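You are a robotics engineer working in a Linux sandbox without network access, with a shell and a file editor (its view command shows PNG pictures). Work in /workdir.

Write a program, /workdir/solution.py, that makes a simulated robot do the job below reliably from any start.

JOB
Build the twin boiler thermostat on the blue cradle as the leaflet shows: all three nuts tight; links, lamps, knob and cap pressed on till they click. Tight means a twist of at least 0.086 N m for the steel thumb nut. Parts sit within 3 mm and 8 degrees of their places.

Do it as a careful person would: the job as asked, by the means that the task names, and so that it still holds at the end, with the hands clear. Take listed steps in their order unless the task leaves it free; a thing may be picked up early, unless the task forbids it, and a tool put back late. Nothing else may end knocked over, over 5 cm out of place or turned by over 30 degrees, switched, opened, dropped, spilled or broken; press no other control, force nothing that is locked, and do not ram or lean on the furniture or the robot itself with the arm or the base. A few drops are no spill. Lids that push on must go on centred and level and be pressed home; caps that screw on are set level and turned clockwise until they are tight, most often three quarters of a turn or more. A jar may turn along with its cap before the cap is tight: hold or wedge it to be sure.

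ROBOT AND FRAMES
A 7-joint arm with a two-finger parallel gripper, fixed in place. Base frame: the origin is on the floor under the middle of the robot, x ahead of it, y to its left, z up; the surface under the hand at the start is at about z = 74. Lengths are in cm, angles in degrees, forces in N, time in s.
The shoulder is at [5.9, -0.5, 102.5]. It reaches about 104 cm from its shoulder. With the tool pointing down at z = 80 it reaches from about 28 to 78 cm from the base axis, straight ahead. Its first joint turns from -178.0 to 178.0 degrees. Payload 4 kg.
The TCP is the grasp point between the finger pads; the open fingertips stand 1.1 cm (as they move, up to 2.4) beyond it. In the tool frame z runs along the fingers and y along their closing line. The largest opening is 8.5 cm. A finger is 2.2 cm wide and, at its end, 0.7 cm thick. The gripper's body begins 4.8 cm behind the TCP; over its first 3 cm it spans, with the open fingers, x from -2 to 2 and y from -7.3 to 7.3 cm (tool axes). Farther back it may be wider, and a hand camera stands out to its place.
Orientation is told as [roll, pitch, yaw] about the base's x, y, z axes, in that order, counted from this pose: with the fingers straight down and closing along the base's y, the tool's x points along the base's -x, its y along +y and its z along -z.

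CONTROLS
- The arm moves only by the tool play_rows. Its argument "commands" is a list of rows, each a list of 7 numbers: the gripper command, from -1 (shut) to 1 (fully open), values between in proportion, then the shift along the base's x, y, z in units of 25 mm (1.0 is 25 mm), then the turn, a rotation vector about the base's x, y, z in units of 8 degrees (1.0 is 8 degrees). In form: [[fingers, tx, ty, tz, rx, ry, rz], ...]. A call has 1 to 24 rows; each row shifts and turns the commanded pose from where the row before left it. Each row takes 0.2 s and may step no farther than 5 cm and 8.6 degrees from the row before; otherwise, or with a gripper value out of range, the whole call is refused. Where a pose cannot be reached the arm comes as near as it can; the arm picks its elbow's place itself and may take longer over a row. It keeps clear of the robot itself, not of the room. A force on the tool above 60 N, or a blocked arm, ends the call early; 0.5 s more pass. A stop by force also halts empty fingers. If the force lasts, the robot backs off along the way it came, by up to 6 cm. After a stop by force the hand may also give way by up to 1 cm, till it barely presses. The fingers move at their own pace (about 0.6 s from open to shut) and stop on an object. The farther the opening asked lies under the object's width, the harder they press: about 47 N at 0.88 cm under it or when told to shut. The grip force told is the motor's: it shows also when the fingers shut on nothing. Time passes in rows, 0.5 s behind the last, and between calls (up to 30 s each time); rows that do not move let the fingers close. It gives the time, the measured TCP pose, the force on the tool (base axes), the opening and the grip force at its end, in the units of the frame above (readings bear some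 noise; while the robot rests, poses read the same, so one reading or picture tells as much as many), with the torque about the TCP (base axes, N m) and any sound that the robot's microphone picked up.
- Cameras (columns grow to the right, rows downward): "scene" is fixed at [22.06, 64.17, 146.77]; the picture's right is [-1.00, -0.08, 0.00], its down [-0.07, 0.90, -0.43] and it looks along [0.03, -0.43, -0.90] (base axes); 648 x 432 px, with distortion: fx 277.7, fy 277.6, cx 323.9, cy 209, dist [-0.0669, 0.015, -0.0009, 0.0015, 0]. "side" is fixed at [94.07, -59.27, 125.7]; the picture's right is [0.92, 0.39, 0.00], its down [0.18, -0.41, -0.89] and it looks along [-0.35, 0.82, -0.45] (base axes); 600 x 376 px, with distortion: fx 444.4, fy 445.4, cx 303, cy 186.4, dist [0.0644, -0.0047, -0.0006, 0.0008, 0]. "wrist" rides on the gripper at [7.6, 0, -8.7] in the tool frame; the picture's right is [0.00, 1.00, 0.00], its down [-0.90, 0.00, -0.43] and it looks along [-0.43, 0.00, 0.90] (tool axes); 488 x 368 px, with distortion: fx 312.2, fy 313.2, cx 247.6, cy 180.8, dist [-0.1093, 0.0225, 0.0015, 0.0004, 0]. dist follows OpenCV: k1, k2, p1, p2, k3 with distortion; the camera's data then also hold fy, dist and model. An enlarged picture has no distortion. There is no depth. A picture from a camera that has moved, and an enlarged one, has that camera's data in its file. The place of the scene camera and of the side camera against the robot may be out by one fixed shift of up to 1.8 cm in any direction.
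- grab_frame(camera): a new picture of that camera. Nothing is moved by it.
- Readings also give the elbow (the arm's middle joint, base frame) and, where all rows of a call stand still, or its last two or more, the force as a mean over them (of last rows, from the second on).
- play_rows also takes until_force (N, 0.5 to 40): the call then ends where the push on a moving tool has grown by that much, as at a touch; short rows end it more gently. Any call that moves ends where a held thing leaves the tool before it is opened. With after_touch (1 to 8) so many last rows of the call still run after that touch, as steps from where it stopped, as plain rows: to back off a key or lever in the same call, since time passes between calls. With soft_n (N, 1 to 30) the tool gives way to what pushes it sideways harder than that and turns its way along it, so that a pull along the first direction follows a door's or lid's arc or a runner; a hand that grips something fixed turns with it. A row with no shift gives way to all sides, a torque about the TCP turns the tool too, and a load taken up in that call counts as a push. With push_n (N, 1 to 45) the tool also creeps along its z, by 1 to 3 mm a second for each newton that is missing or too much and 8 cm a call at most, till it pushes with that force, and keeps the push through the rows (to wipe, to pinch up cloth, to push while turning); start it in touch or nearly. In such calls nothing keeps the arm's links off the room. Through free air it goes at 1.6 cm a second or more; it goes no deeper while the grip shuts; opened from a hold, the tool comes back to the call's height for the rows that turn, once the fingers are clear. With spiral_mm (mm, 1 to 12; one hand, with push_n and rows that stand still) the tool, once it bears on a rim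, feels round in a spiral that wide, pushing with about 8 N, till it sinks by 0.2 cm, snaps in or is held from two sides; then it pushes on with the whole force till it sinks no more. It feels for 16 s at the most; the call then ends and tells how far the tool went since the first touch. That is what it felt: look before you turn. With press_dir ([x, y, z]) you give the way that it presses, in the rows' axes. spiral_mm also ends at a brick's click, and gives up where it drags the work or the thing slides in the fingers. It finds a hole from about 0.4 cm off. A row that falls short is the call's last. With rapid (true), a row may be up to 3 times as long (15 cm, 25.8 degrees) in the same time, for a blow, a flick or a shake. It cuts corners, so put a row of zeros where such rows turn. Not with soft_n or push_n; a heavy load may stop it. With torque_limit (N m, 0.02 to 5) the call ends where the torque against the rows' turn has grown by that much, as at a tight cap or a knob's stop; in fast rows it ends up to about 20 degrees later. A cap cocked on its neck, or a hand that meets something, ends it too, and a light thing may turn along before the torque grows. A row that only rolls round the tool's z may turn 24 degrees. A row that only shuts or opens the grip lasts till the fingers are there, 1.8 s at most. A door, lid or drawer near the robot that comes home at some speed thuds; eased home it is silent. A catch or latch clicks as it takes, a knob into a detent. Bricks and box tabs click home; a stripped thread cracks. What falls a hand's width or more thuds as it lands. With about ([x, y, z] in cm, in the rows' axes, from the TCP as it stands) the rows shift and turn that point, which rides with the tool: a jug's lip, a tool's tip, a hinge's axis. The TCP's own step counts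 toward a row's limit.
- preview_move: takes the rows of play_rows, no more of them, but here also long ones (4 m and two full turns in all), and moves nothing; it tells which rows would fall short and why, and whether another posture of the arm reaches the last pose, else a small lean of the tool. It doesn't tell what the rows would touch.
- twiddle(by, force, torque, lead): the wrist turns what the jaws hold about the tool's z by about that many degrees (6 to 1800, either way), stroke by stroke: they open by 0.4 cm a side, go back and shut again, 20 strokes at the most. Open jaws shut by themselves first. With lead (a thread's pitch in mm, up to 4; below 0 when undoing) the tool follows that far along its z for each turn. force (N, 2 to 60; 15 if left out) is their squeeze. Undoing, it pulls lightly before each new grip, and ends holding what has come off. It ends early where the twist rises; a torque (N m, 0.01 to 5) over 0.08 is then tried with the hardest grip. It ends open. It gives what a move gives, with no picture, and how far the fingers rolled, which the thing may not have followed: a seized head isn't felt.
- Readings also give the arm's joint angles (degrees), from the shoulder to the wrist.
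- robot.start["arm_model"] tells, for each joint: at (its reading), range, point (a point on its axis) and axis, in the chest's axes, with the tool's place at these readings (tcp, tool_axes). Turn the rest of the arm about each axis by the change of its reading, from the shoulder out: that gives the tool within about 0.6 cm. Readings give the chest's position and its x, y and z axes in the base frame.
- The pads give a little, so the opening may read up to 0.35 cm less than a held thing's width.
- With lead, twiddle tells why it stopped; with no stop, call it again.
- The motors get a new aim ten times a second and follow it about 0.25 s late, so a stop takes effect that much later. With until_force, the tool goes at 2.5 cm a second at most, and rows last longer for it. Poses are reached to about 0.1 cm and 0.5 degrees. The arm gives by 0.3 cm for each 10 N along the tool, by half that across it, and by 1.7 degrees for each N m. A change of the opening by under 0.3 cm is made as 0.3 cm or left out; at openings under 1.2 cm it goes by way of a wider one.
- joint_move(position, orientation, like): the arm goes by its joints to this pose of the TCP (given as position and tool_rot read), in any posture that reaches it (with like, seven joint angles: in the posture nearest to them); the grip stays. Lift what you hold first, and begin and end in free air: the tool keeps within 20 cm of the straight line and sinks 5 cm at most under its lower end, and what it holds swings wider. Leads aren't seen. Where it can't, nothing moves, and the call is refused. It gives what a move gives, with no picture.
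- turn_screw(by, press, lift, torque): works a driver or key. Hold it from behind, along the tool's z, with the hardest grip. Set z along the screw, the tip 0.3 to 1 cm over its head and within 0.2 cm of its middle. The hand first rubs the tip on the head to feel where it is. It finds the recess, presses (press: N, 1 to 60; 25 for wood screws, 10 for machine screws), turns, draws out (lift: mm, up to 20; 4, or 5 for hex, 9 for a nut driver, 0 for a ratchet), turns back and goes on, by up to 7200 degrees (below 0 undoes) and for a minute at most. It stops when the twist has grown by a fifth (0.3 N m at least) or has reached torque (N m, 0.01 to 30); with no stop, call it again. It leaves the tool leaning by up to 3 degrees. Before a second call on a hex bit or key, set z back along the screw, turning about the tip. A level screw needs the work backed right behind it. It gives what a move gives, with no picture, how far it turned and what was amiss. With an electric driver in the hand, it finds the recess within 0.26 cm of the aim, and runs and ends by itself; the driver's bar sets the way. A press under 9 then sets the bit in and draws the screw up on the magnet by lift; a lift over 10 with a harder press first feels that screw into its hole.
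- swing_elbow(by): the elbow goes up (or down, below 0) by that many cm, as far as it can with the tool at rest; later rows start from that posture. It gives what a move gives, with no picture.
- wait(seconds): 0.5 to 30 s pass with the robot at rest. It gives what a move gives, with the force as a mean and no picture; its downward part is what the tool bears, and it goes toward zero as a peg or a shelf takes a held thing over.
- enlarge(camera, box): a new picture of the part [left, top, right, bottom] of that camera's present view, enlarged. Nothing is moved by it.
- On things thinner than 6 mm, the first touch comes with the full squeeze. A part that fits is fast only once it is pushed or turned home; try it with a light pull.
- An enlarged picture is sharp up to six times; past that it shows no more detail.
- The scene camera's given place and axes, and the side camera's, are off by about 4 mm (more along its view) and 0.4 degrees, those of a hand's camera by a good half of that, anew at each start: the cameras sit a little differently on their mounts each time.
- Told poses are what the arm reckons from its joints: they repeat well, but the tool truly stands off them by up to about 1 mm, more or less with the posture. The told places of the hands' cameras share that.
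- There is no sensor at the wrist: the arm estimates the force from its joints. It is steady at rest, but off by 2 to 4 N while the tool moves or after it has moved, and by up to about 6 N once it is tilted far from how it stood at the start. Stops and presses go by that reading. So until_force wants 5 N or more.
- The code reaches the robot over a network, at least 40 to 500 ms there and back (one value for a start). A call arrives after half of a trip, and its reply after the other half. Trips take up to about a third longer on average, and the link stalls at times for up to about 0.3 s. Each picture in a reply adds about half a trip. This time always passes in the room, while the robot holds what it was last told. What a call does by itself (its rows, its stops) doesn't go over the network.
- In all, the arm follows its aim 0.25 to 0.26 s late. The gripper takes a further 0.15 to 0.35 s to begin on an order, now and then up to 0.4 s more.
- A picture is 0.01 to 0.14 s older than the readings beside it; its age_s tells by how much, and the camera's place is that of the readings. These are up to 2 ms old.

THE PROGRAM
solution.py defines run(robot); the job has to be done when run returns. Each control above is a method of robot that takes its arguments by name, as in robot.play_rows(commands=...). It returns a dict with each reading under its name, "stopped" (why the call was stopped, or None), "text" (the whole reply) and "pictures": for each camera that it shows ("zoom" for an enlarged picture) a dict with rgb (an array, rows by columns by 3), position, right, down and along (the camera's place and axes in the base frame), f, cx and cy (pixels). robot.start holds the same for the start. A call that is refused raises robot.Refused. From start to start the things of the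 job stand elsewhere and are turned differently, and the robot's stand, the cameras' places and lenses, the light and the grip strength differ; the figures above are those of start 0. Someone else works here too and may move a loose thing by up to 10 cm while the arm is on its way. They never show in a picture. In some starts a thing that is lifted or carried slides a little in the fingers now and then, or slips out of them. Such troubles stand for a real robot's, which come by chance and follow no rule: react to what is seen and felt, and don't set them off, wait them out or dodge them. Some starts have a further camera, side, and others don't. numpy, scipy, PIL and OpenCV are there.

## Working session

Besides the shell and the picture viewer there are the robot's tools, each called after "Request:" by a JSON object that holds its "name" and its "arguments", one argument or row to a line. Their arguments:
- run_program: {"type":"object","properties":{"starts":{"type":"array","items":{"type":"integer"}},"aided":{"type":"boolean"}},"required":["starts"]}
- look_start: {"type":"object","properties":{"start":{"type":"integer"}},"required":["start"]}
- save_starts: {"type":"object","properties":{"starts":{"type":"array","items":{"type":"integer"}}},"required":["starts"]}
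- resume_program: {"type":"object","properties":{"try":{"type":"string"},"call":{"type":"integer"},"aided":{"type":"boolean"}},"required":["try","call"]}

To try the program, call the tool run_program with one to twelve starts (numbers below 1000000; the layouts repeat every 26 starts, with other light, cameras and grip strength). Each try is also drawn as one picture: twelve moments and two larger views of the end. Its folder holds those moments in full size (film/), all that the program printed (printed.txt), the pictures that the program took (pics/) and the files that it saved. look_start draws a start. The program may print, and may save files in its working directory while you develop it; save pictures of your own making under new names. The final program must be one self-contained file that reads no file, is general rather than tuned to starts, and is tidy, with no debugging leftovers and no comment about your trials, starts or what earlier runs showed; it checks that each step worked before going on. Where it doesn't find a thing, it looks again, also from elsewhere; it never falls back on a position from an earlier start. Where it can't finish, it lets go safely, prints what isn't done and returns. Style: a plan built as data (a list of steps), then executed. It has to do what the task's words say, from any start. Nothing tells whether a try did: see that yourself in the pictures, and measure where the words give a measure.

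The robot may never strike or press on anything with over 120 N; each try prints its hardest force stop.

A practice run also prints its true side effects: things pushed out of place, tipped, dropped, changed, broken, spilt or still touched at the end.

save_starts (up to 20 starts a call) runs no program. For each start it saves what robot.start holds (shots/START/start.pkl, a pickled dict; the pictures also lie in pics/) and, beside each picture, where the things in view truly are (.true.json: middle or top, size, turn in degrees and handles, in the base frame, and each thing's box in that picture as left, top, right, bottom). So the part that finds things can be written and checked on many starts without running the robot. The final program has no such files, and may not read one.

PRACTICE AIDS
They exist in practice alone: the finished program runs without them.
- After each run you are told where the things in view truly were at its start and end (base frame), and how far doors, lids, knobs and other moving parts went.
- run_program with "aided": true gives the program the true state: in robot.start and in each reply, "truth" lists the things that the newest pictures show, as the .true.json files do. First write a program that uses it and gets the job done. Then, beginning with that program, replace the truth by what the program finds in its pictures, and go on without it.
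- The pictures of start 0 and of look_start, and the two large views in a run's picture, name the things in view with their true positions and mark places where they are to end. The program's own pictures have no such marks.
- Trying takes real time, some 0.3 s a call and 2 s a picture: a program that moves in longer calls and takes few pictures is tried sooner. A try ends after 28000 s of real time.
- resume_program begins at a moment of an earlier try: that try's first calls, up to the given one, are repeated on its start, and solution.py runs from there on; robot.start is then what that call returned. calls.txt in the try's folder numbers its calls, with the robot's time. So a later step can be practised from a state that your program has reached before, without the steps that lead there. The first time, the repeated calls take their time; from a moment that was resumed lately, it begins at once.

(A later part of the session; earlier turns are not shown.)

```bash
cd /workdir; cat src/h_handling*
```

```text
# ---------------------------------------------------------------------------------------------
# Taking things and putting them down
# ---------------------------------------------------------------------------------------------
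DROP = 0.25          # how far above its place a thing may be let go


class Handler(Lookout):
    """Brings loose things to a seat or out of the way."""

    def choose_grip(self, thing, seat, things):
        """The grip and its width with which to take a thing from among these things, if there is one."""
        if way_out(thing, things) is None or hardship(thing.name, thing.pose, bodies(things, [thing])) >= 30:
            return None, None
        choice, rise = (np.inf,), depth_in(thing, things) + 1.5
        if seat:
            choice = Prospects(thing, things, seat, []).best_grip(rise, thing.shunned)
        if choice[0] > REGRIP + 3:
            choice = Prospects(thing, things, seat, stations(thing, things)).best_grip(rise, thing.shunned)
        return choice[1:]

    def make_room(self, thing, seat):
        """Does something about a thing that cannot be taken as it lies; every other time it retries failed grips."""
        thing.pardoned, thing.shunned = bool(thing.shunned) and not thing.pardoned, []
        if thing.pardoned:
            return
        spaces = {t: gap((thing.shape, thing.pose), (t.shape, t.pose), 6) for t in self.loose() if t is not thing}
        neighbours = [t for t in sorted(spaces, key=spaces.get) if spaces[t] < 6]
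        for gone in [[t] for t in neighbours] + [neighbours] * (len(neighbours) > 1):
            if self.choose_grip(thing, seat, [t for t in self.things if t not in gone])[0] is not None:
                if self.put_aside(gone):
                    return
        close = [t for t in neighbours if spaces[t] < 2]
        if not (self.drag(thing) or self.put_aside(close) or any(self.drag(t) for t in close)):
            thing.examined = False
            raise Trouble(f"the {thing.name} cannot be taken where it lies")

    def put_aside(self, things):
        """Puts aside the first of these things that can be taken, and tells if there was one."""
        thing = next((t for t in things if self.choose_grip(t, None, self.things)[0] is not None), None)
        if thing:
            self.carry(thing, None)
        return thing is not None

    def drag(self, thing):
        """Slides a thing to where it is easier to take, from behind or under the fingertips; tells if it saw a way."""
        arm, plan = self.arm, best_drag(thing, self.things, self.drags)
        if plan is None:
            return False
        tool, opening, way, pressing = plan
        planned, arm.opening, thing.examined = thing.pose, max(opening, 3.0 * pressing), False
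        self.drags.append(plan)
        self.travel(raised(tool, tool[2, 3] + 5) if pressing else tool @ shift(z=-5))
        if pressing and not (self.relocate(thing) and distance(thing.pose, planned) < 1):
            return True
        arm.grip(opening)
        thing.dragged_from.append(thing.pose)
        if pressing:
            self.travel(moved(tool, thing.pose[:3, 3] - planned[:3, 3] + 1.2 * Z))
            motion = arm.drag(way[1:])
        else:
            motion = arm.shove(tool, way[-1])
        thing.pose = moved(motion @ thing.pose, (thing.pose - motion @ thing.pose)[2, 3] * Z)
        return True

    def line_up(self, thing, seat):
        """Brings the open fingers over a thing, and gives the grip and its width."""
        for attempt in range(5):
            unsure = not thing.examined
            if unsure:
                self.examine(thing)
            grip, width = self.choose_grip(thing, seat, self.things)
            if grip is None:
                self.make_room(thing, seat)
                continue
            planned, self.arm.opening = thing.pose @ grip, width + SPARE
            thing.shunned.append(planned)
            self.travel(planned @ shift(z=-5))
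            thing.shunned.pop()
            if not self.relocate(thing, just_seen=unsure):
                thing.examined, thing.shunned = False, thing.shunned + [planned] * attempt
            elif (distance(thing.pose @ grip, planned) < 1.0 and norm(turn_between(thing.pose @ grip, planned)) < 30
                  and np.isfinite(crowding(thing.pose @ grip, width, self.others(thing), 1.5))):
                return grip, width
        self.mishap = thing.middle
        raise Trouble(f"no way is found to take the {thing.name}")

    def take(self, thing, seat):
        """Takes hold of a thing in a way that suits the seat, and lifts it."""
        arm, (grip, width) = self.arm, self.line_up(thing, seat)
        tool = thing.pose @ grip
        arm.follow([tool @ shift(z=-2.5)])
        met = arm.follow([tool], stride=0.5, until_force=9)
        if not met:
            arm.grip(width - 0.9)
        if met or abs(arm.width - width + 0.05) > 0.3:
            empty = arm.width < width - 0.7
            arm.grip(width + SPARE)
            self.back_off()
            if empty and thing.shunned:
                self.mirages.append(thing)
                self.lose(thing, thing.middle)
            thing.examined, thing.shunned = False, thing.shunned + [tool]
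            raise Trouble(f"the fingers did not close on the {thing.name} as they should")
        self.hold = Hold(thing, grip @ shift(*(inv(tool) @ arm.tool)[:3, 3] * [1, 0, 1]), width)
        thing.shunned = []
        self.lift(way_out(thing, self.things, tool, width))

    def lift(self, shifts):
        """Lifts the thing just taken by these shifts; past an overhang it feels its way, and gives up if it snags."""
        arm, thing, tool = self.arm, self.hold.thing, self.arm.aim
        way = [moved(tool, by) for by in shifts or [0.5 * Z]]
        arm.follow(way, stride=1.0)
        there, tight = arm.aim, shifts is None or len(shifts) > 1 and norm(shifts[-1][:2]) > 0
        snagged = tight and (distance(there, way[-1]) > 0.5 or arm.follow([moved(there, 5 * Z)], 0.5, until_force=9))
        self.check_hold()
        if snagged:
            arm.follow([there, moved(there, (tool[2, 3] - there[2, 3] + 0.3) * Z)], 0.5, until_force=9)
            self.let_go(moved(thing.pose, (there - tool)[:3, 3] * [1, 1, 0]))
            self.back_off()
            thing.examined = False
            raise Trouble(f"the {thing.name} catches on something above it")

    def choose_place(self, seat):
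        """The place to which the held thing goes next, and its pose there: at worst, back where it was."""
        thing, grip, width = self.hold
        if seat:
            cost, place, T = Prospects(thing, self.things, seat, []).best_place(grip, width, drop=DROP)
            if cost < REGRIP + 3:
                return place, T
        for goal in [seat] * bool(seat) + [None]:
            prospects = Prospects(thing, self.things, goal, stations(thing, self.things))
            _, place, T = prospects.best_place(grip, width, drop=DROP)
            if place:
                return place, T
        return Place(thing.pose, depth_in(thing, self.things)), thing.pose

    def bring(self, seat):
        """Carries the held thing over the seat, or over a place on the way to it, and lines it up."""
        thing = self.hold.thing
        history = thing.put_down
        for _ in range(3):
            thing.put_down = history
            place, T = self.choose_place(seat)
            hover, twin = moved(T, (place.stroke + 1.5) * Z) @ self.hold.grip, inv(place.pose) @ T
            thing.put_down = history + [T] * (place is not seat)
            if place.holder:
                aside = [raised(moved(hover @ shift(0, 12 * s, -2), Z), hover[2, 3]) for s in BOTH]
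                if thing.shape.radius > 8 or not self.measure_holder(place.holder, [hover], 0.54):
                    self.measure_holder(place.holder, [T for T in aside if self.room_at(T) > 1], 0.4)
            self.travel(hover)
            self.measure_hold()
            T = place.pose @ twin
            release = moved(T, (place.drop + DROP) * Z) @ self.hold.grip
            if np.isfinite(crowding(release, self.hold.width, self.others(), place.stroke)):
                break
        for height, stride in ((1.2, 1.0), (0.35, 0.5)):
            self.arm.follow([moved(T, (place.stroke + height) * Z) @ self.hold.grip], stride)
            self.check_hold()
        return place, T

    def height_over(self, T):
        return (self.arm.tool @ inv(self.hold.grip))[2, 3] - T[2, 3]

    def lower(self, T, stroke):
        """Lowers the held thing till it touches, and tells how far above the pose T it has stopped."""
        arm = self.arm
        for height, stride in [(stroke - 0.7, 0.15), (0.3, 0.5)] * bool(stroke > 2) + [(-0.6, 0.15)]:
            if self.height_over(T) > height + 0.1:
                if arm.follow([moved(arm.aim, (height - self.height_over(T)) * Z)], stride, until_force=7):
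                    break
        self.check_hold()
        return self.height_over(T)

    def insert(self, T, stroke, proud):
        """Lowers the held thing to about that far above the pose T, feeling its way in if it catches.

        A thing that is well in but stops a little higher may only have slid in the fingers.
        """
        left = self.lower(T, stroke)
        if left < proud or self.arm.clicked:
            return
        for _ in range(3):
            guided = self.arm.feel_in(0.2)
            self.arm.ease_off(self.arm.clicked or self.height_over(T) < proud)
            before, left = left, self.lower(T, stroke)
            if self.arm.clicked:
                return
            if left < proud + 0.15 * guided or left > before - 0.1:
                break
        if left > np.clip(0.75 * stroke, proud, proud + 0.45) or stroke and self.gone_astray(moved(T, left * Z)):
            self.draw_back(T, stroke)

    def gone_astray(self, T):
        """Tells if the held thing shows beside the pose T, and if so takes it to lie that way in the fingers."""
        thing, grip, width = self.hold
        sight, tool = self.eye.look_at(thing.shape, T), self.arm.tool
        fit = find_pose(thing.shape, T, [sight], Leeway([0.4, 0.4, 0.04, 4, 4, 3]), self.others())
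        off = (apply(fit.pose, thing.shape.middle) - apply(T, thing.shape.middle)) * [1, 1, 0]
        astray = norm(off) > 0.3 and fit.quality > CLEAR
        if astray:
            self.hold = Hold(thing, inv(moved(tool @ inv(grip), 0.15 * unit(off))) @ tool, width)
        return astray

    def draw_back(self, T, stroke, upside_down=False):
        """Lifts the held thing off a place into which it does not go.

        One that has tumbled, looks nearly alike both ways and is refused twice is taken to be upside down.
        """
        (thing, grip, width), left = self.hold, self.height_over(T)
        self.arm.follow([moved(self.arm.aim, (stroke + 1.5 - left) * Z)], stride=1.0)
        thing.refusals += 1
        if upside_down or thing.tumbled and thing.kind.turned_over == "nearly" and thing.refusals % 2 == 0:
            thing.pose, self.hold = thing.pose @ overturn(thing.name), Hold(thing, overturn(thing.name) @ grip, width)
            raise Trouble(f"the {thing.name} seems to be upside down")
        raise Trouble(f"the {thing.name} does not go into its place")

    def let_go(self, T):
        """Opens the fingers, wide where there is room, so that they do not brush the thing as they leave."""
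        (thing, _, width), others = self.hold, self.others()
        way = [self.arm.tool @ shift(z=-back) for back in (0, 1.5, 4)]
        roomy = [spare for spare in (1.6, 1.1) if all(room(hand_shape(width + spare), P, others) > 0.3 for P in way)]
        self.arm.grip(width + max(roomy, default=0.7))
        thing.pose, self.hold = T, None

    def back_off(self):
        self.arm.follow([self.arm.tool @ shift(z=-5)], stride=1.5)

    def carry(self, thing, seat):
        """Takes a thing over its seat, by way of other places if it has to be taken anew; with no seat, aside."""
        for _ in range(4):
            if not self.hold:
                self.take(thing, seat)
            place, T = self.bring(seat)
            if place is seat:
                return T
            self.insert(T, place.stroke, 0.6 if place.holder else 2.0)
            self.let_go(T)
            self.back_off()
            if seat is None:
                return T
        raise Trouble(f"the {thing.name} could not be turned the right way")
```

```bash
cd /workdir; cat src/i_builder*
```

```text
# ---------------------------------------------------------------------------------------------
# Doing the steps
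# ---------------------------------------------------------------------------------------------
SWEEP = 100          # degrees that the fingers turn a nut in one stroke
PITCH = 0.08         # of the studs' thread
THREAD = 0.48        # how far above its seat a nut meets the thread
TIGHT = 0.12         # N m, with a margin over the twist that the job asks for
PUSH = 51            # N, the hardest push on a part that is to click
ATTEMPTS = 12


class Builder(Handler):
    def __init__(self, robot):
        super().__init__(robot)
        self.built = {}

    def put(self, step, T):
        """Lowers the held part onto its seat and lets it go; tells how high above the seat it was felt to be."""
        arm = self.arm
        arm.clicked = False
        self.insert(T, step.stroke, {"set": 0.25, "press": 0.45, "screw": THREAD + 0.15}[step.finish])
        if step.finish == "press" and not arm.clicked:
            arm.push_home(self.height_over(T), PUSH - 10)
            if not arm.clicked and self.height_over(T) > 0.5:
                self.draw_back(T, step.stroke)
        if step.finish == "screw":
            if self.hold.thing.tumbled and self.height_over(T) < THREAD / 2.5:
                self.draw_back(T, step.stroke, upside_down=True)
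            arm.follow([moved(spun(arm.aim, -SWEEP * Z, T[:3, 3]), -0.2 * Z)])
        left = max(self.height_over(T), 0.0)
        self.let_go(T)
        self.back_off()
        return left

    def set(self, part, left):
        self.inspect(part, 2 * left if left > 0.25 else 0.0)

    def press(self, part, left):
        """Presses on a part's top with the shut fingers: even after a click, it may have come up as it was let go."""
        arm, top = self.arm, part.pose @ shift(z=part.shape.high[2] + fingertip(0))
        self.inspect(part, left + 0.3, left + 0.6)
        tool = min((top @ turn(Z, a) @ DOWN for a in range(0, 360, 15)),
                   key=lambda T: norm(turn_between(arm.tool, T)) / 90 + strain(T)
                   - 5 * room(hand_shape(0.0), moved(T, -0.3 * Z), self.others(part), 0.4))
        arm.grip(0)
        self.travel(moved(tool, 2.5 * Z))
        arm.push_home(arm.tool[2, 3] - tool[2, 3], PUSH)
        self.back_off()
        arm.grip(OPEN / 2)
        if not arm.clicked:
            raise Trouble(f"the {part.name} does not click home")

    def screw(self, nut, left):
        """Runs a nut down with light strokes, and has the wrist confirm that it is tight."""
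        self.inspect(nut, left + 0.3, left + 0.7)
        arm, axis, width, others = self.arm, nut.pose[:3, 3], nut.kind.pinches[0].width, self.others(nut)
        homes = [moved(turn(Z, a) @ DOWN, axis + (fingertip(width) + 0.3) * Z) for a in range(0, 360, 10)]
        home = min(homes, key=lambda T: norm(turn_between(arm.tool, T)) / 200 + max(
            min(crowding(tool, width, others, 2) + strain(tool), 9)
            for tool in (spun(T, -a * Z, axis) for a in range(0, SWEEP + 1, 25))))
        arm.opening, tight = width + 0.7, False
        self.travel(moved(home, 4 * Z))
        for turned in range(SWEEP, int(1.7 * 360 * THREAD / PITCH), 2 * SWEEP):
            arm.follow([home], stride=1.0)
            if turned > 0.8 * 360 * THREAD / PITCH or nut.turnings:
                arm.follow([spun(home, -0.3 * SWEEP * Z, axis)])
                tight = arm.tighten(0.4 * SWEEP, TIGHT, PITCH)
                if tight:
                    break
                arm.follow([home])
            arm.spin(width, SWEEP, 2)
        nut.turnings += 1
        self.back_off()
        if not tight:
            if nut.tumbled and nut.turnings % 2 == 0:
                nut.pose = nut.pose @ overturn(nut.name)
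            raise Trouble("the nut does not get tight")
        self.inspect(nut, THREAD)

    def clear_seat(self, part, seat):
        """Puts aside the loose things that would be in the part's way, or shut in by it."""
        placed = Thing(part.name, seat.pose)
        for thing in self.loose():
            space = [gap((part.shape, seat.pose), (thing.shape, moved(thing.pose, rise * Z)), 8) for rise in range(9)]
            if thing is not part and space[0] < 8:
                before = [t for t in self.things if t is not part]
                if min(space) < 0.3 or (self.choose_grip(thing, None, before + [placed])[0] is None
                                        and self.choose_grip(thing, None, before)[0] is not None):
                    self.carry(thing, None)

    def stock_up(self, name, attempt):
        """Looks for what is lost and for the part that is needed; after repeated trouble, over the whole bench."""
        for look in range(attempt, attempt + 3):
            upset, known = self.mishap is not None, list(self.things)
            if upset:
                self.look_round()
            missing = any(sum(t.name == key for t in self.things) < kind.count for key, kind in KINDS.items())
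            needed = not self.loose(name) or not any(t.name == "cradle" for t in self.things)
            if upset and missing or needed or look == attempt and attempt % 4 == 3:
                self.survey(6 * (look % 3 - 1) if look else 0)
            if all([self.confirm(t) for t in self.loose() if t.tumbled and t not in known]):
                break
        for cradle in (t for t in self.things if t.name == "cradle"):
            cradle.built_in, self.built["cradle"] = True, cradle
        if not self.loose(name) or "cradle" not in self.built:
            self.mirages = []
            raise Trouble(f"the {name if 'cradle' in self.built else 'cradle'} is not to be seen")

    def do(self, step, attempt):
        self.straighten()
        if self.hold and (self.hold.thing.name != step.part or attempt % 3 == 2):
            self.carry(self.hold.thing, None)
        if not self.hold:
            self.stock_up(step.part, attempt)
        sweep = SWEEP * (step.finish == "screw")
        seat = Place(step.seat, step.stroke, LEAN[step.finish], self.built[step.holder], sweep)
        part = self.hold.thing if self.hold else min(self.loose(step.part), key=lambda t: distance(t.pose, seat.pose))
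        x, y, z = part.pose[:3, 3] - seat.pose[:3, 3]
        begun = (not self.hold and step.finish != "set" and np.hypot(x, y) < 0.35 and z < step.stroke
                 and angle(part.pose[:3, 2], Z) < 8 and (step.finish == "screw" or attempt % 3 < 2))
        if begun:
            part.pose = like(part.name, seat.pose, part.pose)
            self.look_down(part.middle, 18)
        elif not self.hold:
            self.clear_seat(part, seat)
        getattr(self, step.finish)(part, max(z, 0.3) if begun else self.put(step, self.carry(part, seat)))
        part.pose, part.built_in, self.built[step.label] = seat.pose, True, part

    def complete(self, step):
        """Does a step, trying again as long as that makes sense, and tells if it is done."""
        self.arm.clicked = False
        for attempt in range(ATTEMPTS):
            try:
                self.do(step, attempt)
                return True
            except (Trouble, self.arm.robot.Refused) as trouble:
                print(f"{step.label}: {trouble}")
        return False

    def withdraw(self):
        """Puts down what the hand still holds, and takes the hand clear."""
        try:
            if self.hold:
                self.carry(self.hold.thing, None)
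        except (Trouble, self.arm.robot.Refused) as trouble:
            print(trouble)
        if self.hold:
            self.arm.follow([moved(self.arm.aim, (TABLE - self.arm.aim[2, 3]) * Z)], 0.5, until_force=7)
            self.let_go(self.arm.tool @ inv(self.hold.grip))
            self.back_off()
        self.arm.follow([raised(self.arm.aim, TABLE + 28)])


def run(robot):
    builder = Builder(robot)
    for number, step in enumerate(PLAN):
        if not builder.complete(step):
            print("Not done:", ", ".join(rest.label for rest in PLAN[number:]))
            break
    builder.withdraw()
```

```bash
cd /workdir; cat src/d_arm*; cat src/f_plan*
```

```text
# ---------------------------------------------------------------------------------------------
# The arm
# ---------------------------------------------------------------------------------------------
UPPER_ARM, FOREARM, HAND = 42.08, 31.44, 30.95
SHOULDER = np.array([6.0, 0.0, 102.5])
DOWN = turn(Y, 180)
OPEN = 8.5
STILL = np.zeros(6)
SINKING = 0.4        # how far the fingertips sink before they count as having slid off a thing


class Trouble(Exception):
    """Something did not go as it should; the step may be tried again."""


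def camera_pose(picture):
    axes = np.array([picture["right"], picture["down"], picture["along"]]).T
    return pose(Rotation.from_matrix(axes).as_matrix(), picture["position"])


def tool_pose(reply):
    return pose(Rotation.from_euler("xyz", reply["tool_rot"], degrees=True).as_matrix(), reply["position"]) @ DOWN


def posture(T):
    """The arm's posture, with the elbow straight above, for one tool pose or for many.

    It gives the wrist's distance from the shoulder, the forearm's heading and pitch, and the
    three angles of the wrist.
    """
    x, y, z = np.moveaxis(T[..., :3, 3] - HAND * T[..., :3, 2] - SHOULDER, -1, 0)
    pan, span = np.arctan2(y, x), np.sqrt(x * x + y * y + z * z)
    bend = np.arccos(np.clip((span ** 2 + FOREARM ** 2 - UPPER_ARM ** 2) / (2 * span * FOREARM), -1, 1))
    pitch = np.arctan2(np.hypot(x, y), z) + bend
    outward = np.cos(pan)[..., None] * T[..., 0, :3] + np.sin(pan)[..., None] * T[..., 1, :3]
    side = np.cos(pan)[..., None] * T[..., 1, :3] - np.sin(pan)[..., None] * T[..., 0, :3]
    under = np.cos(pitch)[..., None] * outward - np.sin(pitch)[..., None] * T[..., 2, :3]
    along = np.sin(pitch)[..., None] * outward + np.cos(pitch)[..., None] * T[..., 2, :3]
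    angles = [pan, pitch, np.arctan2(side[..., 2], under[..., 2]), np.arccos(np.clip(along[..., 2], -1, 1)),
              np.arctan2(-along[..., 1], along[..., 0])]
    return span, np.degrees(np.stack(angles, -1))


def orientation(angles):
    pan, pitch, roll, bend, spin = angles
    return (turn(Z, pan) @ turn(Y, pitch) @ turn(Z, roll) @ turn(Y, bend) @ turn(Z, spin + 180))[:3, :3]


def strain(T):
    """Zero for easy postures, rising toward the arm's limits, and infinite beyond them."""
    span, angles = posture(T)
    roll, bend, spin = np.moveaxis(np.abs(angles[..., 2:]), -1, 0)
    nearness = np.stack([(span - 69) / 4.1, (36 - span) / 6, (roll - 60) / 60, (30 - bend) / 20,
                         (bend - 100) / 12, (spin - 135) / 30, (angles[..., 0] - 90) / 20]).clip(0)
    return np.where(nearness.max(0) > 1, np.inf, (nearness ** 2).sum(0))


def supple(T, slack):
    """Whether the wrist's joints keep off their ends, but for that many degrees."""
    _, bend, spin = np.abs(posture(T)[1][2:])
    return bend < 112 + slack and spin < 165 + slack


class Arm:
    """Moves the tool along poses, and keeps the last readings."""

    def __init__(self, robot):
        self.robot, self.reply = robot, robot.start
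        self.aim, self.opening, self.clicked = self.tool, OPEN, False

    @property
    def tool(self):
        return tool_pose(self.reply)

    @property
    def width(self):
        return self.reply["width"]

    @property
    def wound_up(self):
        """Whether the arm is far from the posture for which the moves are planned."""
        _, lift, roll = self.reply["joint angles"][:3]
        return lift < -10 or abs(roll) > 70

    def call(self, control, **arguments):
        self.reply = getattr(self.robot, control)(**arguments)
        sounds = " ".join(line for line in self.reply["text"].splitlines() if line.startswith("heard"))
        self.clicked |= "snap" in sounds or "click" in sounds
        return self.reply

    def play(self, rows, openings=None, **options):
        """Plays rows of (shift, rotation vector), and tells why they were stopped, if they were."""
        fingers = np.clip(2 * np.array(openings or [self.opening] * len(rows)) / OPEN - 1, -1, 1)
        commands = np.c_[fingers, np.array(rows) / [2.5, 2.5, 2.5, 8, 8, 8]].tolist()
        for first in range(0, len(commands), 24):
            if self.call("play_rows", commands=commands[first:first + 24], **options)["stopped"]:
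                self.aim = self.tool
                break
        return self.reply["stopped"]

    def follow(self, poses, stride=3.5, **options):
        rows = []
        for T in poses:
            leg = np.r_[T[:3, 3] - self.aim[:3, 3], turn_between(self.aim, T)]
            count = int(max(norm(leg[:3]) / stride, norm(leg[3:]) / 8)) + 1
            rows += [leg / count] * count
            self.aim = T
        stopped = self.play(rows, **options)
        if not options:
            # The aim follows the readings, but for a share of what friction in the joints explains.
            lack, twist = self.aim[:3, 3] - self.tool[:3, 3], turn_between(self.tool, self.aim)
            self.aim = moved(spun(self.tool, twist * 0.3 / max(norm(twist), 0.45), self.tool[:3, 3]),
                             lack * 0.06 / max(norm(lack), 0.09))
        return stopped

    def grip(self, opening):
        opening = float(np.clip(opening, 0, OPEN))
        if opening != self.opening:
            self.opening = opening
            self.play([STILL] * 2)

    def unwind(self, T):
        """Goes to a pose by the joints, in the posture that has the elbow on top."""
        pan, _, roll, bend, _ = posture(T)[1]
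        angles = Rotation.from_matrix((T @ DOWN)[:3, :3]).as_euler("xyz", degrees=True).tolist()
        try:
            self.call("joint_move", position=T[:3, 3].tolist(), orientation=angles,
                      like=[pan, 30, 0, 90, roll, bend, wrap(angles[2] + 180 - pan)])
        except self.robot.Refused:
            pass
        self.aim = self.tool

    def ease_off(self, home):
        """Rises till the hand bears on nothing, but does not pull at a thing that is home."""
        risen = False
        for _ in range(10):
            height, push = self.tool[2, 3], self.reply["wrist_force"][2]
            if push < 5 and (risen or home):
                break
            self.play([np.r_[0, 0, max(0.028 * push, 0.08), 0, 0, 0]])
            risen = self.tool[2, 3] > height + 0.03
        self.aim = self.tool

    def feel_in(self, width):
        """Feels round for the hole under a held thing and pushes it in; tells if the hole was felt."""
        self.play([STILL] * 3, push_n=12, spiral_mm=10 * width, press_dir=[0, 0, -1])
        return "two sides" in self.reply["text"]

    def drag(self, motions):
        """Comes down on what is just below, takes it through level motions under a light push, and tells its motion.

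        It stops as soon as the fingertips sink, lest they drag something else along.
        """
        push, done = dict(push_n=8, press_dir=[0, 0, -1]), np.eye(4)
        if self.follow([moved(self.aim, -2 * Z)], 0.2, until_force=7):
            self.play([STILL] * 2, **push)
            start, aim = self.tool, self.aim
            for motion in motions:
                if self.follow([motion @ aim], 0.6, **push) or self.tool[2, 3] < start[2, 3] - SINKING:
                    break
                done = self.tool @ inv(start)
        self.aim = self.tool
        self.follow([moved(self.aim, 3 * Z)])
        return done

    def shove(self, tool, motion):
        """Goes to a pose behind a thing, pushes it as far as it goes lightly, draws back, and tells its motion."""
        self.follow([tool], 0.5, until_force=9)
        start = self.aim
        self.follow([motion @ start], 0.5, until_force=12)
        end = self.aim
        self.follow([moved(end, -0.3 * unit(motion[:3, 3])) @ shift(z=-back) for back in (0, 5)], 1.5)
        return end @ inv(start)

    def push_home(self, depth, force):
        """Comes down by about that depth and pushes straight and ever harder, up to that force, till it clicks."""
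        floor, earlier, self.clicked = self.tool[2, 3] - depth - 0.5, self.clicked, False
        self.follow([moved(self.aim, (floor - self.aim[2, 3]) * Z)], 0.2, until_force=10)
        for _ in range(14):
            *side, push = self.reply["wrist_force"]
            relief = 0.015 * unit(side) * max(norm(side) - 4, 0)
            if (self.clicked or push > force or self.tool[2, 3] < floor
                    or self.play([np.r_[relief, -min(0.03 * (force + 5 - push), 0.45), 0, 0, 0]])):
                break
        self.ease_off(self.clicked)
        self.clicked |= earlier

    def spin(self, width, sweep, strokes):
        """Turns a nut clockwise with so light a grip that the pads slip once it is tight."""
        roll = np.r_[0, 0, 0, 0, 0, sweep / 5]
        self.opening = width + 0.7
        self.play(([STILL] + [-roll] * 5 + [STILL] + [roll] * 5) * strokes,
                  ([width - 0.3] * 6 + [self.opening] * 6) * strokes)

    def tighten(self, sweep, torque, pitch):
        """Turns a nut on by a short stroke, and tells if the twist has reached that torque."""
        self.call("twiddle", by=sweep, force=15, torque=torque, lead=10 * pitch)
        self.aim = self.tool
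        return "rose to the torque" in self.reply["text"]


class Eye:
    """The camera on the hand."""

    def __init__(self, arm):
        self.arm, self.lens = arm, arm.robot.start["pictures"]["wrist"]
        self.mount = inv(arm.tool) @ camera_pose(self.lens)
        self.error, self.cast = np.eye(4), np.zeros(2)

    def shoot(self, box=(0, 0, 1, 1)):
        """A picture of a part of the view, given in shares of its width and height."""
        box = np.round(np.tile(self.lens["rgb"].shape[1::-1], 2) * box).astype(int)
        picture = self.arm.robot.enlarge(camera="wrist", box=box.tolist())["pictures"]["zoom"]
        return picture, self.arm.tool, self.arm.width

    def develop(self, shot, hold=None):
        picture, tool, width = shot
        cover = [(hand_shape(round(width, 1), with_wrist=False), tool)]
        cover += [(hold.thing.shape, tool @ inv(hold.grip))] if hold else []
        return Sight(picture, camera_pose(picture) @ self.error, cover, self.cast)

    def calibrate(self, shots):
        self.error = camera_error([(picture, tool) for picture, tool, _ in shots[:4]])
        self.cast = colour_cast(np.concatenate([picture["rgb"] for picture, _, _ in shots]))

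    def look_at(self, shape, T, hold=None, margin=1.0):
        """An enlarged picture of a shape."""
        seen = apply(inv(self.arm.tool @ self.mount @ self.error) @ T, shape.points)
        flat = seen[:, :2] / seen[:, 2:].clip(2)
        flat = flat / (1 + 0.1 * (flat ** 2).sum(1, keepdims=True).clip(0, 1))
        size = np.array(self.lens["rgb"].shape[1::-1])
        shares = ((self.lens["f"] * flat + [self.lens["cx"], self.lens["cy"]]) / size).clip(0, 1)
        border = margin * self.lens["f"] / seen[:, 2].mean() / size
        half = np.clip((np.ptp(shares, axis=0) / 2 + border).max(), 0.12, 0.5)
        centre = ((shares.min(0) + shares.max(0)) / 2).clip(half, 1 - half)
        return self.develop(self.shoot(np.r_[centre - half, centre + half]), hold)

    def viewpoint(self, bearing, radius, height, lean):
        """The tool pose that has the camera there, leaning outward from straight down."""
        R = turn(Z, bearing + 180) @ turn(Y, angle(self.mount[:3, 2], Z) + lean) @ DOWN
        camera = apply(turn(Z, bearing), [radius, 0, 0]) + [*SHOULDER[:2], height]
        return moved(R, camera - apply(R, self.mount[:3, 3]))


# ---------------------------------------------------------------------------------------------
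# The leaflet's steps. A seat is a part's pose on its holder; the stroke is how far above the
# seat the two begin to meet.
# ---------------------------------------------------------------------------------------------
Step = namedtuple("Step", "label part holder seat stroke finish")
PLAN = [
    Step("back plate", "plate", "cradle", shift(0, 0, 6.2), 0.7, "set"),
    Step("left sleeve", "sleeve", "back plate", shift(-2.9, 0, -4.228), 5.2, "set"),
    Step("right sleeve", "sleeve", "back plate", shift(2.9, 0, -4.228), 5.2, "set"),
    Step("left gland", "gland", "back plate", shift(-9.17, 0, 0.972) @ turn(Z, 180), 1.45, "set"),
    Step("right gland", "gland", "back plate", shift(9.17, 0, 0.972), 1.45, "set"),
    Step("left terminal block", "terminal", "back plate", shift(-7.54, 0, 0.972), 0.55, "set"),
    Step("right terminal block", "terminal", "back plate", shift(7.54, 0, 0.972), 0.55, "set"),
    Step("left link", "link", "left terminal block", shift(0, 0, 1.8), 0.8, "press"),
    Step("right link", "link", "right terminal block", shift(0, 0, 1.8), 0.8, "press"),
    Step("control thermostat", "control", "back plate", shift(-2.9, 0, 1.852), 4.95, "set"),
    Step("safety limiter", "limiter", "back plate", shift(2.9, 0, 1.852), 4.95, "set"),
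    Step("clamp bar", "bar", "back plate", shift(0, 0, 4.452), 3.45, "set"),
    Step("middle nut", "nut", "back plate", shift(0, 0, 5.242), 0.87, "screw"),
    Step("hood", "hood", "back plate", shift(0, 0, 0.972), 6.95, "set"),
    Step("left nut", "nut", "hood", shift(-5.71, 0, 5.6), 0.83, "screw"),
    Step("right nut", "nut", "hood", shift(5.71, 0, 5.6), 0.83, "screw"),
    Step("green lamp", "green lamp", "hood", shift(-8.2, 0, 5.6), 1.07, "press"),
    Step("red lamp", "red lamp", "hood", shift(8.2, 0, 5.6), 1.07, "press"),
    Step("knob", "knob", "hood", shift(-2.9, 0, 5.7), 1.25, "press"),
    Step("reset cap", "cap", "hood", shift(2.9, 0, 5.7), 1.15, "press"),
]
LEAN = {"set": 50, "press": 20, "screw": 5}
```

```bash
cd /workdir; cat src/g_senses*
```

```text
# ---------------------------------------------------------------------------------------------
# Keeping track of the bench
# ---------------------------------------------------------------------------------------------
SURVEY = [(8, 55, -10), (42, 55, -10), (76, 55, -10), (80, 72, 5), (55, 72, 5), (28, 72, 5), (2, 72, 5)]
TILES = [(0, 0, 1, 1), (0, 0.03, 0.575, 0.6), (0.425, 0.03, 1, 0.6)]
Hold = namedtuple("Hold", "thing grip width")


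def main_body(group):
    """Of things that are built together, the one that shows best."""
    return next((t for name in ("hood", "plate") for t in group if t.name == name), group[0])


class Lookout:
    """Knows where the things are, moves the hand clear of them, and looks for those that are lost."""

    def __init__(self, robot):
        self.arm = Arm(robot)
        self.eye = Eye(self.arm)
        self.things, self.hold, self.mishap, self.mirages, self.drags = [], None, None, [], []
        self.overview = self.eye.viewpoint(BENCH_SIDE, 60, TABLE + 44, 0)

    def others(self, *things):
        return bodies(self.things, things + (self.hold[:1] if self.hold else ()))

    def loose(self, name=None):
        return [t for t in self.things if t.kind.pinches and not t.built_in and name in (None, t.name)]

    def lose(self, thing, near):
        self.things.remove(thing)
        self.hold, self.mishap = None, near

    def check_hold(self):
        if self.hold and self.arm.width < self.hold.width - 0.42:
            thing = self.hold.thing
            self.lose(thing, self.arm.tool[:3, 3])
            raise Trouble(f"the {thing.name} slipped out of the fingers")

    def movers(self, *openings):
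        """The shapes that go with the tool, and their poses on it; an empty hand counts at each of the openings."""
        if self.hold:
            return [(hand_shape(round(self.arm.width, 1)), np.eye(4)), (self.hold.thing.shape, inv(self.hold.grip))]
        return [(hand_shape(opening), np.eye(4)) for opening in {round(opening, 1) for opening in openings}]

    def room_at(self, T):
        return clearance(self.movers(self.arm.opening), self.others(), T)

    def travel(self, goal):
        arm = self.arm
        if distance(arm.aim, goal) < 0.3 and norm(turn_between(arm.aim, goal)) < 1:
            return
        if self.room_at(goal) < 0:
            raise Trouble("there is no room for the hand")
        movers = self.movers(arm.opening, arm.width)
        stopped = arm.follow(route(arm.aim, goal, movers, self.others(), laden=bool(self.hold)))
        self.check_hold()
        if stopped or distance(arm.tool, goal) > 1 or norm(turn_between(arm.tool, goal)) > 3:
            arm.follow([raised(arm.aim, TABLE + 28)])
            arm.unwind(self.overview)
            self.check_hold()
            raise Trouble(f"the arm did not arrive ({stopped or 'out of reach'})")

    def straighten(self):
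        """Unwinds the arm if it needs it, where it is or else over the middle of the bench."""
        for T in (raised(self.arm.aim, TABLE + 28), self.overview):
            if self.arm.wound_up:
                self.travel(T)
                self.arm.unwind(self.arm.tool)
                self.check_hold()

    def look_down(self, point, height, slant=0):
        """Takes the camera that far above a point, to see it at that slant, as nearly as reach and room allow."""
        (x, y, _), screens, views = point - SHOULDER, self.others(*self.loose()), []
        for far, lean in itertools.product(height + np.array([0, 4, 8, 14, 22]), range(-30, 40, 5)):
            radius = np.hypot(x, y) - 2 - far * np.tan(np.radians(lean))
            tool = self.eye.viewpoint(heading([x, y]), radius, point[2] + far, lean)
            hidden = any(shape.hides(T, point[None] + Z / 2, (tool @ self.eye.mount)[:3, 3])[0] for shape, T in screens)
            views.append((((abs(lean) - slant) / 15) ** 2 + min(2 * strain(tool), 9) + far / 5 + 3 * hidden, tool))
        views = (raised(tool, 0) for _, tool in sorted(views, key=lambda view: view[0]))
        self.travel(next((T for T in views if room(hand_shape(OPEN), T, self.others(), 2) > 1.5), self.overview))
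        self.arm.grip(OPEN)

    def survey(self, aside=0):
        """Looks over the whole bench, from viewpoints that far aside of the usual ones, and takes stock."""
        shots = []
        for bearing, radius, lean in SURVEY:
            self.travel(self.eye.viewpoint(bearing + aside, radius, TABLE + 44, lean))
            self.arm.grip(OPEN)
            shots += [self.eye.shoot(box) for box in TILES]
        first = not self.things
        if first:
            self.eye.calibrate(shots[::len(TILES)])
        sights = [self.eye.develop(shot) for shot in shots]
        self.things = self.things or [find_bench(sights[::len(TILES)])]
        self.take_stock(sights, first)

    def look_round(self):
        """Takes stock near the place of the last mishap."""
        self.look_down(np.r_[self.mishap[:2], TABLE], 38)
        self.mishap = None
        self.take_stock([self.eye.develop(self.eye.shoot(box)) for box in TILES])

    def take_stock(self, sights, first=False):
        """Drops the things that aren't where they were, unless something has fallen on them, and adds the missing."""
        movable = self.loose() + [thing for thing in self.things if thing.name in ("rack", "tray")]
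        doubted = [thing for thing in movable if self.is_gone(thing, sights)]
        if doubted:
            self.add_missing(sights, [True], FAIR)
        self.things = [thing for thing in self.things if not (thing in doubted and self.is_gone(thing, sights))]
        self.add_missing(sights, [False] * first + [True], FOUND)

    def is_gone(self, thing, sights):
        views = best_views(thing.shape, thing.pose, sights)
        fit = fit_pose(thing.shape, thing.pose, views, Leeway([0.15] * 3 + [0.5] * 3), self.others(thing))
        return fit.shown > (0.6 if thing.kind.pinches else 0.3) and fit.quality < FAIR

    def add_missing(self, sights, ways, least):
        """Adds the missing things that show with that quality, seeking them as fallen or not, in turn."""
        for sight in sights:
            sight.unexplained[:] = sight.open
            strike_off(sight, self.things)
        for fallen, (name, kind) in itertools.product(ways, KINDS.items()):
            for _ in range(kind.count - sum(t.name == name for t in self.things)):
                fits, mirages = find(name, sights, self.things, fallen), [m for m in self.mirages if m.name == name]
                matches = [Thing(name, fit.pose) for fit in fits if fit.quality > least]
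                matches = [t for t in matches if not any(norm(m.middle - t.middle) < 2 for m in mirages)]
                if not matches:
                    break
                thing = matches[0]
                self.place_model(thing, thing.pose, next((t.pose for t in self.things if t.name == "tray"), thing.pose))
                thing.examined, thing.tumbled = not fallen and thing.pose[2, 2] > 0.9, fallen
                self.things.append(thing)
                for sight in sights:
                    strike_off(sight, [thing])

    def place_model(self, thing, T, model):
        """Takes over a measured pose, laid level if it nearly is, and turned like the model."""
        level = levelled(thing.name, T, [t for t in self.things if t is not thing])
        thing.pose = like(thing.name, T if level is None else level, model)
        return level is not None

    def relocate(self, thing, just_seen=False):
        """Measures a loose thing anew from where the hand is, and tells if it is there.

        One that has just been seen from elsewhere may be hidden from here.
        """
        sight, others = self.eye.look_at(thing.shape, thing.pose, margin=1.5), self.others(thing)
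        lean = 1.0 if levelled(thing.name, thing.pose, self.things) is not None else 4.0
        fit = find_either_way(thing.name, thing.pose, [sight], Leeway([0.35, 0.35, 0.2, lean, lean, 5]), others)
        if fit.support < (0.4 if fit.quality > 0.45 else 0.7):
            return just_seen and fit.shown < 0.15
        if self.place_model(thing, fit.pose, thing.pose):
            flat = fit_pose(thing.shape, thing.pose, [sight], Leeway([0.3, 0.3, 0.03, 0.02, 0.02, 3]), others)
            thing.pose = like(thing.name, flat.pose, thing.pose)
        return True

    def examine(self, thing):
        """Looks at a loose thing from above and at a slant, to tell which way it lies."""
        self.look_down(thing.middle, 24 + 0.5 * thing.shape.radius)
        sights, rest = [self.eye.look_at(thing.shape, thing.pose, margin=3)], [t for t in self.things if t is not thing]
        strike_off(sights[0], rest)
        matches = find(thing.name, sights, rest, True, thing.middle)
        if not matches or matches[0].quality < FOUND:
            self.mirages.append(thing)
            self.lose(thing, thing.middle)
            raise Trouble(f"the {thing.name} is not where it was")
        matches = [fit for fit in matches if fit.quality > 0.8 * matches[0].quality]
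        guesses = np.array([like(thing.name, fit.pose, thing.pose) for fit in matches])
        guesses = guesses[spaced(guesses[:, :3].reshape(len(guesses), -1), 0.4, 6)]
        self.look_down(apply(guesses[0], thing.shape.middle), 20 + 0.5 * thing.shape.radius, slant=25)
        sights.append(self.eye.look_at(thing.shape, guesses[0], margin=2))
        strike_off(sights[1], rest)
        leeway = Leeway([0.3, 0.3, 0.6, 6, 6, 6 if thing.kind.fold or guesses[0][2, 2] < 0.9 else 0.01])
        fits = [find_either_way(thing.name, T, sights, leeway, self.others(thing)) for T in [*guesses, thing.pose]]

        def credit(fit):
            """Counts for the edges that a pose explains and for what the fingers have felt, but against sinking in."""
            edges = sum(outline(thing.shape, fit.pose, sight, count=2000).weight.sum() for sight in sights)
            habit = 1 + (0.04 if thing.refusals else 0.01) * fit.pose[:3, 2] @ thing.pose[:3, 2]
            sunk = 1 + 0.3 * max(TABLE - 0.3 - lowest(thing.shape, fit.pose), 0)
            return fit.quality * standing_out(Thing(thing.name, fit.pose), sights) * edges ** 0.2 * habit / sunk

        self.place_model(thing, max(fits, key=credit).pose, thing.pose)
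        thing.examined = thing.tumbled = True

    def confirm(self, thing):
        """Tells if a thing that was seen from afar is still believed in after a close look."""
        try:
            self.examine(thing)
        except Trouble as trouble:
            print(trouble)
        return thing in self.things

    def measure_hold(self):
        """Measures how the thing lies in the fingers: as it was taken, slid along them, or swung round."""
        thing, grip, width = self.hold
        tool, others = self.arm.tool, self.others()
        T, axes = tool @ inv(grip), tool[:3, :3]
        sideways = 0.03 + 0.4 * max(abs(tool[2, 0]), abs((thing.pose @ grip)[2, 0]))
        sight, slide = self.eye.look_at(thing.shape, T, margin=1.5), Leeway([sideways, 0.05, 0.5, 1, 8, 2], axes)
        fit = fit_pose(thing.shape, T, [sight], Leeway([0.05, 0.05, 0.07, 0.5, 1, 1], axes), others)
        for swings in ([0], range(-60, 61, 20)):
            for swung in (spun(T, a * axes[:, 1], apply(tool, (fingertip(width) - 0.5) * Z)) for a in swings):
                slid = find_pose(thing.shape, swung, [sight], slide, others)
                fit = slid if slid.support > fit.support + 0.08 else fit
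            if fit.support > 0.5:
                break
        self.hold = Hold(thing, inv(fit.pose) @ tool, width)

    def measure_holder(self, holder, lookouts, least, riders=()):
        """Measures what a thing is to go on, from postures like that at the seat; tells if it showed that well."""
        group = [t for t in self.things if t.built_in] if holder.built_in else [holder]
        main = main_body(group)
        stages = [(main, [*group, *riders], [0.2, 0.2, 0.02, 0.05, 0.05, 0.5]),
                  (holder, [holder], [0.05, 0.05, 0.02, 0.2, 0.2, 1])]
        stages, views = stages[:1 + (holder is not main)], []
        for tool in lookouts:
            self.travel(tool)
            views.append([self.eye.look_at(body.shape, body.pose, self.hold) for body, _, _ in stages])
        for (body, moving, leeway), sights in zip(stages, zip(*views)):
            measure = find_pose if body is main else fit_pose
            fit = measure(body.shape, body.pose, sights, Leeway(leeway), self.others(body))
            if fit.support < least or fit.shown < 0.07:
                return body is not main
            change = fit.pose @ inv(body.pose)
            for thing in moving:
                thing.pose = change @ thing.pose
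        return True

    def inspect(self, thing, rise=0.0, proud=0.3):
        """Checks that a thing, which may stand up to the rise above its place, is there and no higher than proud."""
        leeway = Leeway([0.08, 0.08, 0.04 + rise / 2, 1, 1, 2])
        for look in range(3):
            if look == 2:
                self.look_down(thing.middle, 18 + thing.shape.radius, slant=25)
            if look:
                self.measure_holder(main_body([t for t in self.things if t.built_in]), [self.arm.aim], 0.54, [thing])
            sight = self.eye.look_at(thing.shape, thing.pose)
            fit = find_either_way(thing.name, moved(thing.pose, rise / 2 * Z), [sight], leeway, self.others(thing))
            off = apply(fit.pose, thing.shape.middle) - thing.middle
            square = angle(fit.pose[:3, 2], Z) < 6 and fit.pose[:3, 0] @ thing.pose[:3, 0] > 0
            if fit.support > 0.45 and norm(off[:2]) < 0.28 and off[2] < proud and square:
                return
        thing.examined = self.relocate(thing)
        if not thing.examined:
            self.lose(thing, thing.middle)
        raise Trouble(f"the {thing.name} does not sit in its place")
```

```bash
cd /workdir; sed -n 150,200p runs/067_start71/calls.txt | cut -c1-400; cat dev/tail.py; grep -n -i "link\|terminal" src/b*
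```

```text
150 285.1 s play_rows
151 286.4 s play_rows
152 286.5 s enlarge
153 290.8 s play_rows
154 290.8 s enlarge
155 291.8 s play_rows
156 293.5 s play_rows
157 294.9 s play_rows
158 296.3 s play_rows
159 300.6 s play_rows
160 300.7 s enlarge
161 301.0 s enlarge
162 301.3 s enlarge
163 302.3 s play_rows
164 303.3 s play_rows
165 305.6 s play_rows
166 308.4 s play_rows
167 310.0 s play_rows
168 310.1 s enlarge
169 311.5 s play_rows
170 312.2 s play_rows
171 313.0 s play_rows
172 313.8 s play_rows
173 314.6 s play_rows
174 315.3 s play_rows
175 316.1 s play_rows
176 316.9 s play_rows
177 317.7 s play_rows
178 319.1 s play_rows
179 320.4 s play_rows
180 320.5 s enlarge
181 320.8 s enlarge
182 321.0 s enlarge
183 324.9 s play_rows
184 326.7 s play_rows
185 326.7 s enlarge
186 327.0 s enlarge
187 327.2 s enlarge
188 329.4 s play_rows
189 329.5 s enlarge
190 329.6 s enlarge
191 329.7 s enlarge
192 334.5 s play_rows
193 334.6 s enlarge
194 337.6 s play_rows
195 337.7 s enlarge
196 348.0 s play_rows
197 348.8 s play_rows
198 348.9 s enlarge
199 349.8 s play_rows
200 351.4 s play_rows


# ===== DEV ONLY =====
import pickle, time, sys, traceback
np.set_printoptions(precision=2, suppress=True, linewidth=200)
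LOG = open('log.txt', 'w', buffering=1); T0 = time.time(); STATE = dict(calls=0, pic=0, depth=0)
def log(*a): print(' ' * STATE['depth'] + ' '.join(str(x) for x in a), file=LOG)
def rel(A, B): D = inv(A) @ B; return np.r_[D[:3, 3], turn_between(np.eye(4), D)]
class Spy:
    def __init__(s, r): s.r, s.start, s.Refused = r, r.start, r.Refused
    def __getattr__(s, k):
        def f(**a):
            if time.time() - T0 > DEV.get('limit', 1e9): print('LIMIT'); raise Stop()
            r = getattr(s.r, k)(**a); STATE['calls'] += 1
            if k != 'enlarge':
                o = {x: y for x, y in a.items() if x != 'commands'}
                extra = [l for l in r['text'].split('\n') if l.split(':')[0] not in ('t', 'position', 'tool_rot', 'wrist_force', 'moment', 'width', 'grip_force', 'joint angles', 'elbow', 'chest position', 'chest axes', 'mean force') and not l.startswith('joints allow')]
                log('#%d' % STATE['calls'], k[:4], len(a.get('commands', ())), o or '', 't%.0f' % r['t'], r['position'], 'e', (STATE['b'].arm.aim[:3, 3] - r['position']), 'F', r['wrist_force'], 'w', r['width'], r['grip_force'], 'j3 %.0f' % r['joint angles'][2], ' '.join(extra).replace('the force on the tool changed by as much as was asked', 'TOUCH').replace("; the commanded pose now lies on the row's line, as far along as the tool got", '')[:500])
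            return r
        return f
def _wrap(cls, name):
    f = getattr(cls, name)
    def g(self, *a, **k):
        if name not in ('lower', 'inspect', 'gone_astray'): log('>', name, *[getattr(x, 'label', None) or x.name for x in a if hasattr(x, 'name') or hasattr(x, 'label')], '(%.0fs)' % (time.time() - T0)); STATE['depth'] += 1
        try: r = f(self, *a, **k)
        except Trouble as e: log('!', name, e); raise
        finally: STATE['depth'] -= 1
        if isinstance(r, (float, bool, np.floating, np.bool_)): log('=', name, round(float(r), 2))
        return r
    setattr(cls, name, g)
for _c in (Lookout, Handler, Builder):
    for _n in list(vars(_c)):
        if _n in ('survey', 'look_round', 'examine', 'make_room', 'drag', 'take', 'bring', 'lower', 'put', 'press', 'screw', 'do', 'inspect', 'withdraw', 'carry', 'gone_astray'): _wrap(_c, _n)
_fit, _find = fit_pose, find
def fit_pose(shape, T, sights, leeway, others=(), start=None):
    r = _fit(shape, T, sights, leeway, others, start)
    name = next((k for k, v in SHAPES.items() if v is shape), None)
    for s in sights if not STATE.get('quiet') and name and len(sights) <= 2 and STATE['b'].built and not STATE.get('stock') else ():
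        STATE['pic'] += 1
        im = (255 * (s.rgb[..., ::-1] / 255.) ** (1 / 1.4)).astype(np.uint8).copy()
        for u, v in outline(shape, r.pose, s, others).pixels.round().astype(int): im[v, u:u + 2] = (255, 255, 0)
        cv2.putText(im, '%d %s q%.2f s%.2f' % (STATE['pic'], name, r.quality, r.support), (3, 14), 0, .5, (0, 255, 255))
        cv2.imwrite('f%03d.jpg' % STATE['pic'], im)
        if DEV.get('keep'): pickle.dump(dict(name=name, T=T, pose=r.pose, rgb=s.rgb, f=s.f, cx=s.centre[0], cy=s.centre[1], camera=s.camera, tool=s.cover[0][1], width=STATE['b'].arm.width, cast=STATE['b'].eye.cast, leeway=tuple(leeway), others=[(next(k for k, v in SHAPES.items() if v is a), b) for a, b in others]), open('f%03d.pkl' % STATE['pic'], 'wb'))
        m = apply(T, shape.middle)
        log('f%03d' % STATE['pic'], name, 'q%.2f s%.2f v%.2f' % (r.quality, r.support, r.shown), np.r_[(apply(r.pose, shape.middle) - m) @ leeway.axes, turn_between(T, r.pose) @ leeway.axes])
    return r
def find(name, sights, things, *a, **k):
    STATE['quiet'] = True
    try: M = _find(name, sights, things, *a, **k)
    finally: STATE['quiet'] = False
    log('find', name, a[:1], [round(f.quality, 2) for f in M[:3]], *((apply(M[0].pose, SHAPES[name].middle), M[0].pose[2, :3]) if M else ()))
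    return M
def save(b, tag):
    pickle.dump(dict(calls=STATE['calls'], things=[dict(vars(t), kind=None, shape=None) for t in b.things], built={k: b.things.index(t) for k, t in b.built.items()}, aim=b.arm.aim, opening=b.arm.opening,
                     eye={k: v for k, v in vars(b.eye).items() if k != 'arm'}, reply={k: v for k, v in b.arm.reply.items() if k != 'pictures'}), open('state_%s.pkl' % tag, 'wb'))
    log('STATE', tag, 'call', STATE['calls'])
_stock = Lookout.take_stock
def take_stock(self, sights, first=False):
    STATE['stock'] = True; before = list(self.things)
    if DEV.get('keep') and not first: pickle.dump(dict(sights=[dict(rgb=s.rgb, f=s.f, cx=s.centre[0], cy=s.centre[1], camera=s.camera, tool=s.cover[0][1], width=8.5, cast=self.eye.cast) for s in sights], things=[(t.name, t.pose, t.built_in) for t in self.things]), open('stock%03d.pkl' % STATE['calls'], 'wb'))
    _stock(self, sights, first); STATE['stock'] = False
    log('stock: dropped', [t.name for t in before if t not in self.things], 'missing', [k for k, v in KINDS.items() if sum(t.name == k for t in self.things) < v.count])
Lookout.take_stock = take_stock
_do, _init, _run = Builder.do, Builder.__init__, run
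class Stop(BaseException): pass
def do(self, step, *a):
    k = STATE['k'] = PLAN.index(step)
    if k < DEV.get('first', 0) or k not in DEV.get('only', range(99)): return
    if STATE.get('saved') != k and not self.hold and self.built: save(self, k); STATE['saved'] = k
    if k >= DEV.get('stop', 99): raise Stop()
    return _do(self, step, *a)
_bring, _follow = Handler.bring, Arm.follow
def bring(self, seat):
    k = STATE['k']; dice = STATE.setdefault('dice', np.random.default_rng(int(abs(self.eye.lens['rgb'].sum())) + DEV.get('seed', 0)))
    if k in DEV.get('drop', ()) and STATE.setdefault('dropped', []).count(k) < DEV.get('times', 1):
        STATE['dropped'].append(k); STATE['slip'] = dice.random() < DEV.get('chance', 1)
    return _bring(self, seat)
def follow(self, poses, stride=3.5, **o):
    if STATE.get('slip') and len(poses) > 2 and STATE['b'].hold:
        STATE['slip'] = False; i = min(int(STATE['dice'].integers(-len(poses) // 4, len(poses))), len(poses) - 1); i = max(i, 0)
        _follow(self, poses[:i + 1]); w = self.opening; log('DROP', i, len(poses), self.tool[:3, 3]); print('DROP', PLAN[STATE['k']].label)
        self.grip(w + 2.4); self.grip(w); poses = poses[i:]
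    return _follow(self, poses, stride, **o)
Handler.bring, Arm.follow = bring, follow
_complete = Builder.complete
def complete(self, step):
    if _complete(self, step): return True
    if 'drop' not in DEV or any(s.holder == step.label for s in PLAN): return False
    print('SKIP', step.label); log('SKIP', step.label)
    if not self.loose(step.part): KINDS[step.part] = KINDS[step.part]._replace(count=KINDS[step.part].count - 1)
    return True
Builder.complete = complete
def init(self, robot):
    STATE['b'] = self
    if 'state' in DEV:
        S = pickle.load(open(DEV['state'], 'rb')); robot.start = dict(S['reply'], pictures={'wrist': S['eye']['lens']}); STATE['calls'] = S['calls']
    if 'wrist' not in robot.start.get('pictures', {}): robot.start = dict(robot.start, pictures=robot.r.grab_frame(camera='wrist')['pictures'])
    _init(self, robot)
    if 'state' in DEV:
        vars(self.eye).update(S['eye']); self.arm.aim, self.arm.opening = S['aim'], S['opening']
        for d in S['things']:
            t = Thing(d['name'], d['pose']); vars(t).update({k: v for k, v in d.items() if v is not None}); self.things.append(t)
        self.built = {k: self.things[i] for k, i in S['built'].items()}
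Builder.do, Builder.__init__ = do, init
def run(robot):
    try: _run(Spy(robot))
    except Stop: pass
    except Exception: log(traceback.format_exc()); print(traceback.format_exc()[-400:])
    if 'extra' in globals(): extra(STATE['b'])
    print('real %.0f s, calls %d' % (time.time() - T0, STATE['calls']))
src/b1_parts.py:108:def terminal_shape():
src/b1_parts.py:135:def link_shape():
src/b1_parts.py:147:    "plate": plate_shape(), "sleeve": sleeve_shape(), "gland": gland_shape(), "terminal": terminal_shape(),
src/b1_parts.py:148:    "link": link_shape(),
src/b2_kinds.py:34:    "link": Kind(2, 2, [pinch(Y, 2.6, xs=0.55, zs=(0, 1.47)), pinch(X, 1.11, ys=1.3, zs=(0, 1.47))], [1.53],
src/b2_kinds.py:36:    "terminal": Kind(2, 2, [pinch(Y, 3.61, xs=0.6, zs=(0.1, 1.7)), pinch(X, 1.42, ys=1.7, zs=(0.1, 1.7))], [1.8]),
```

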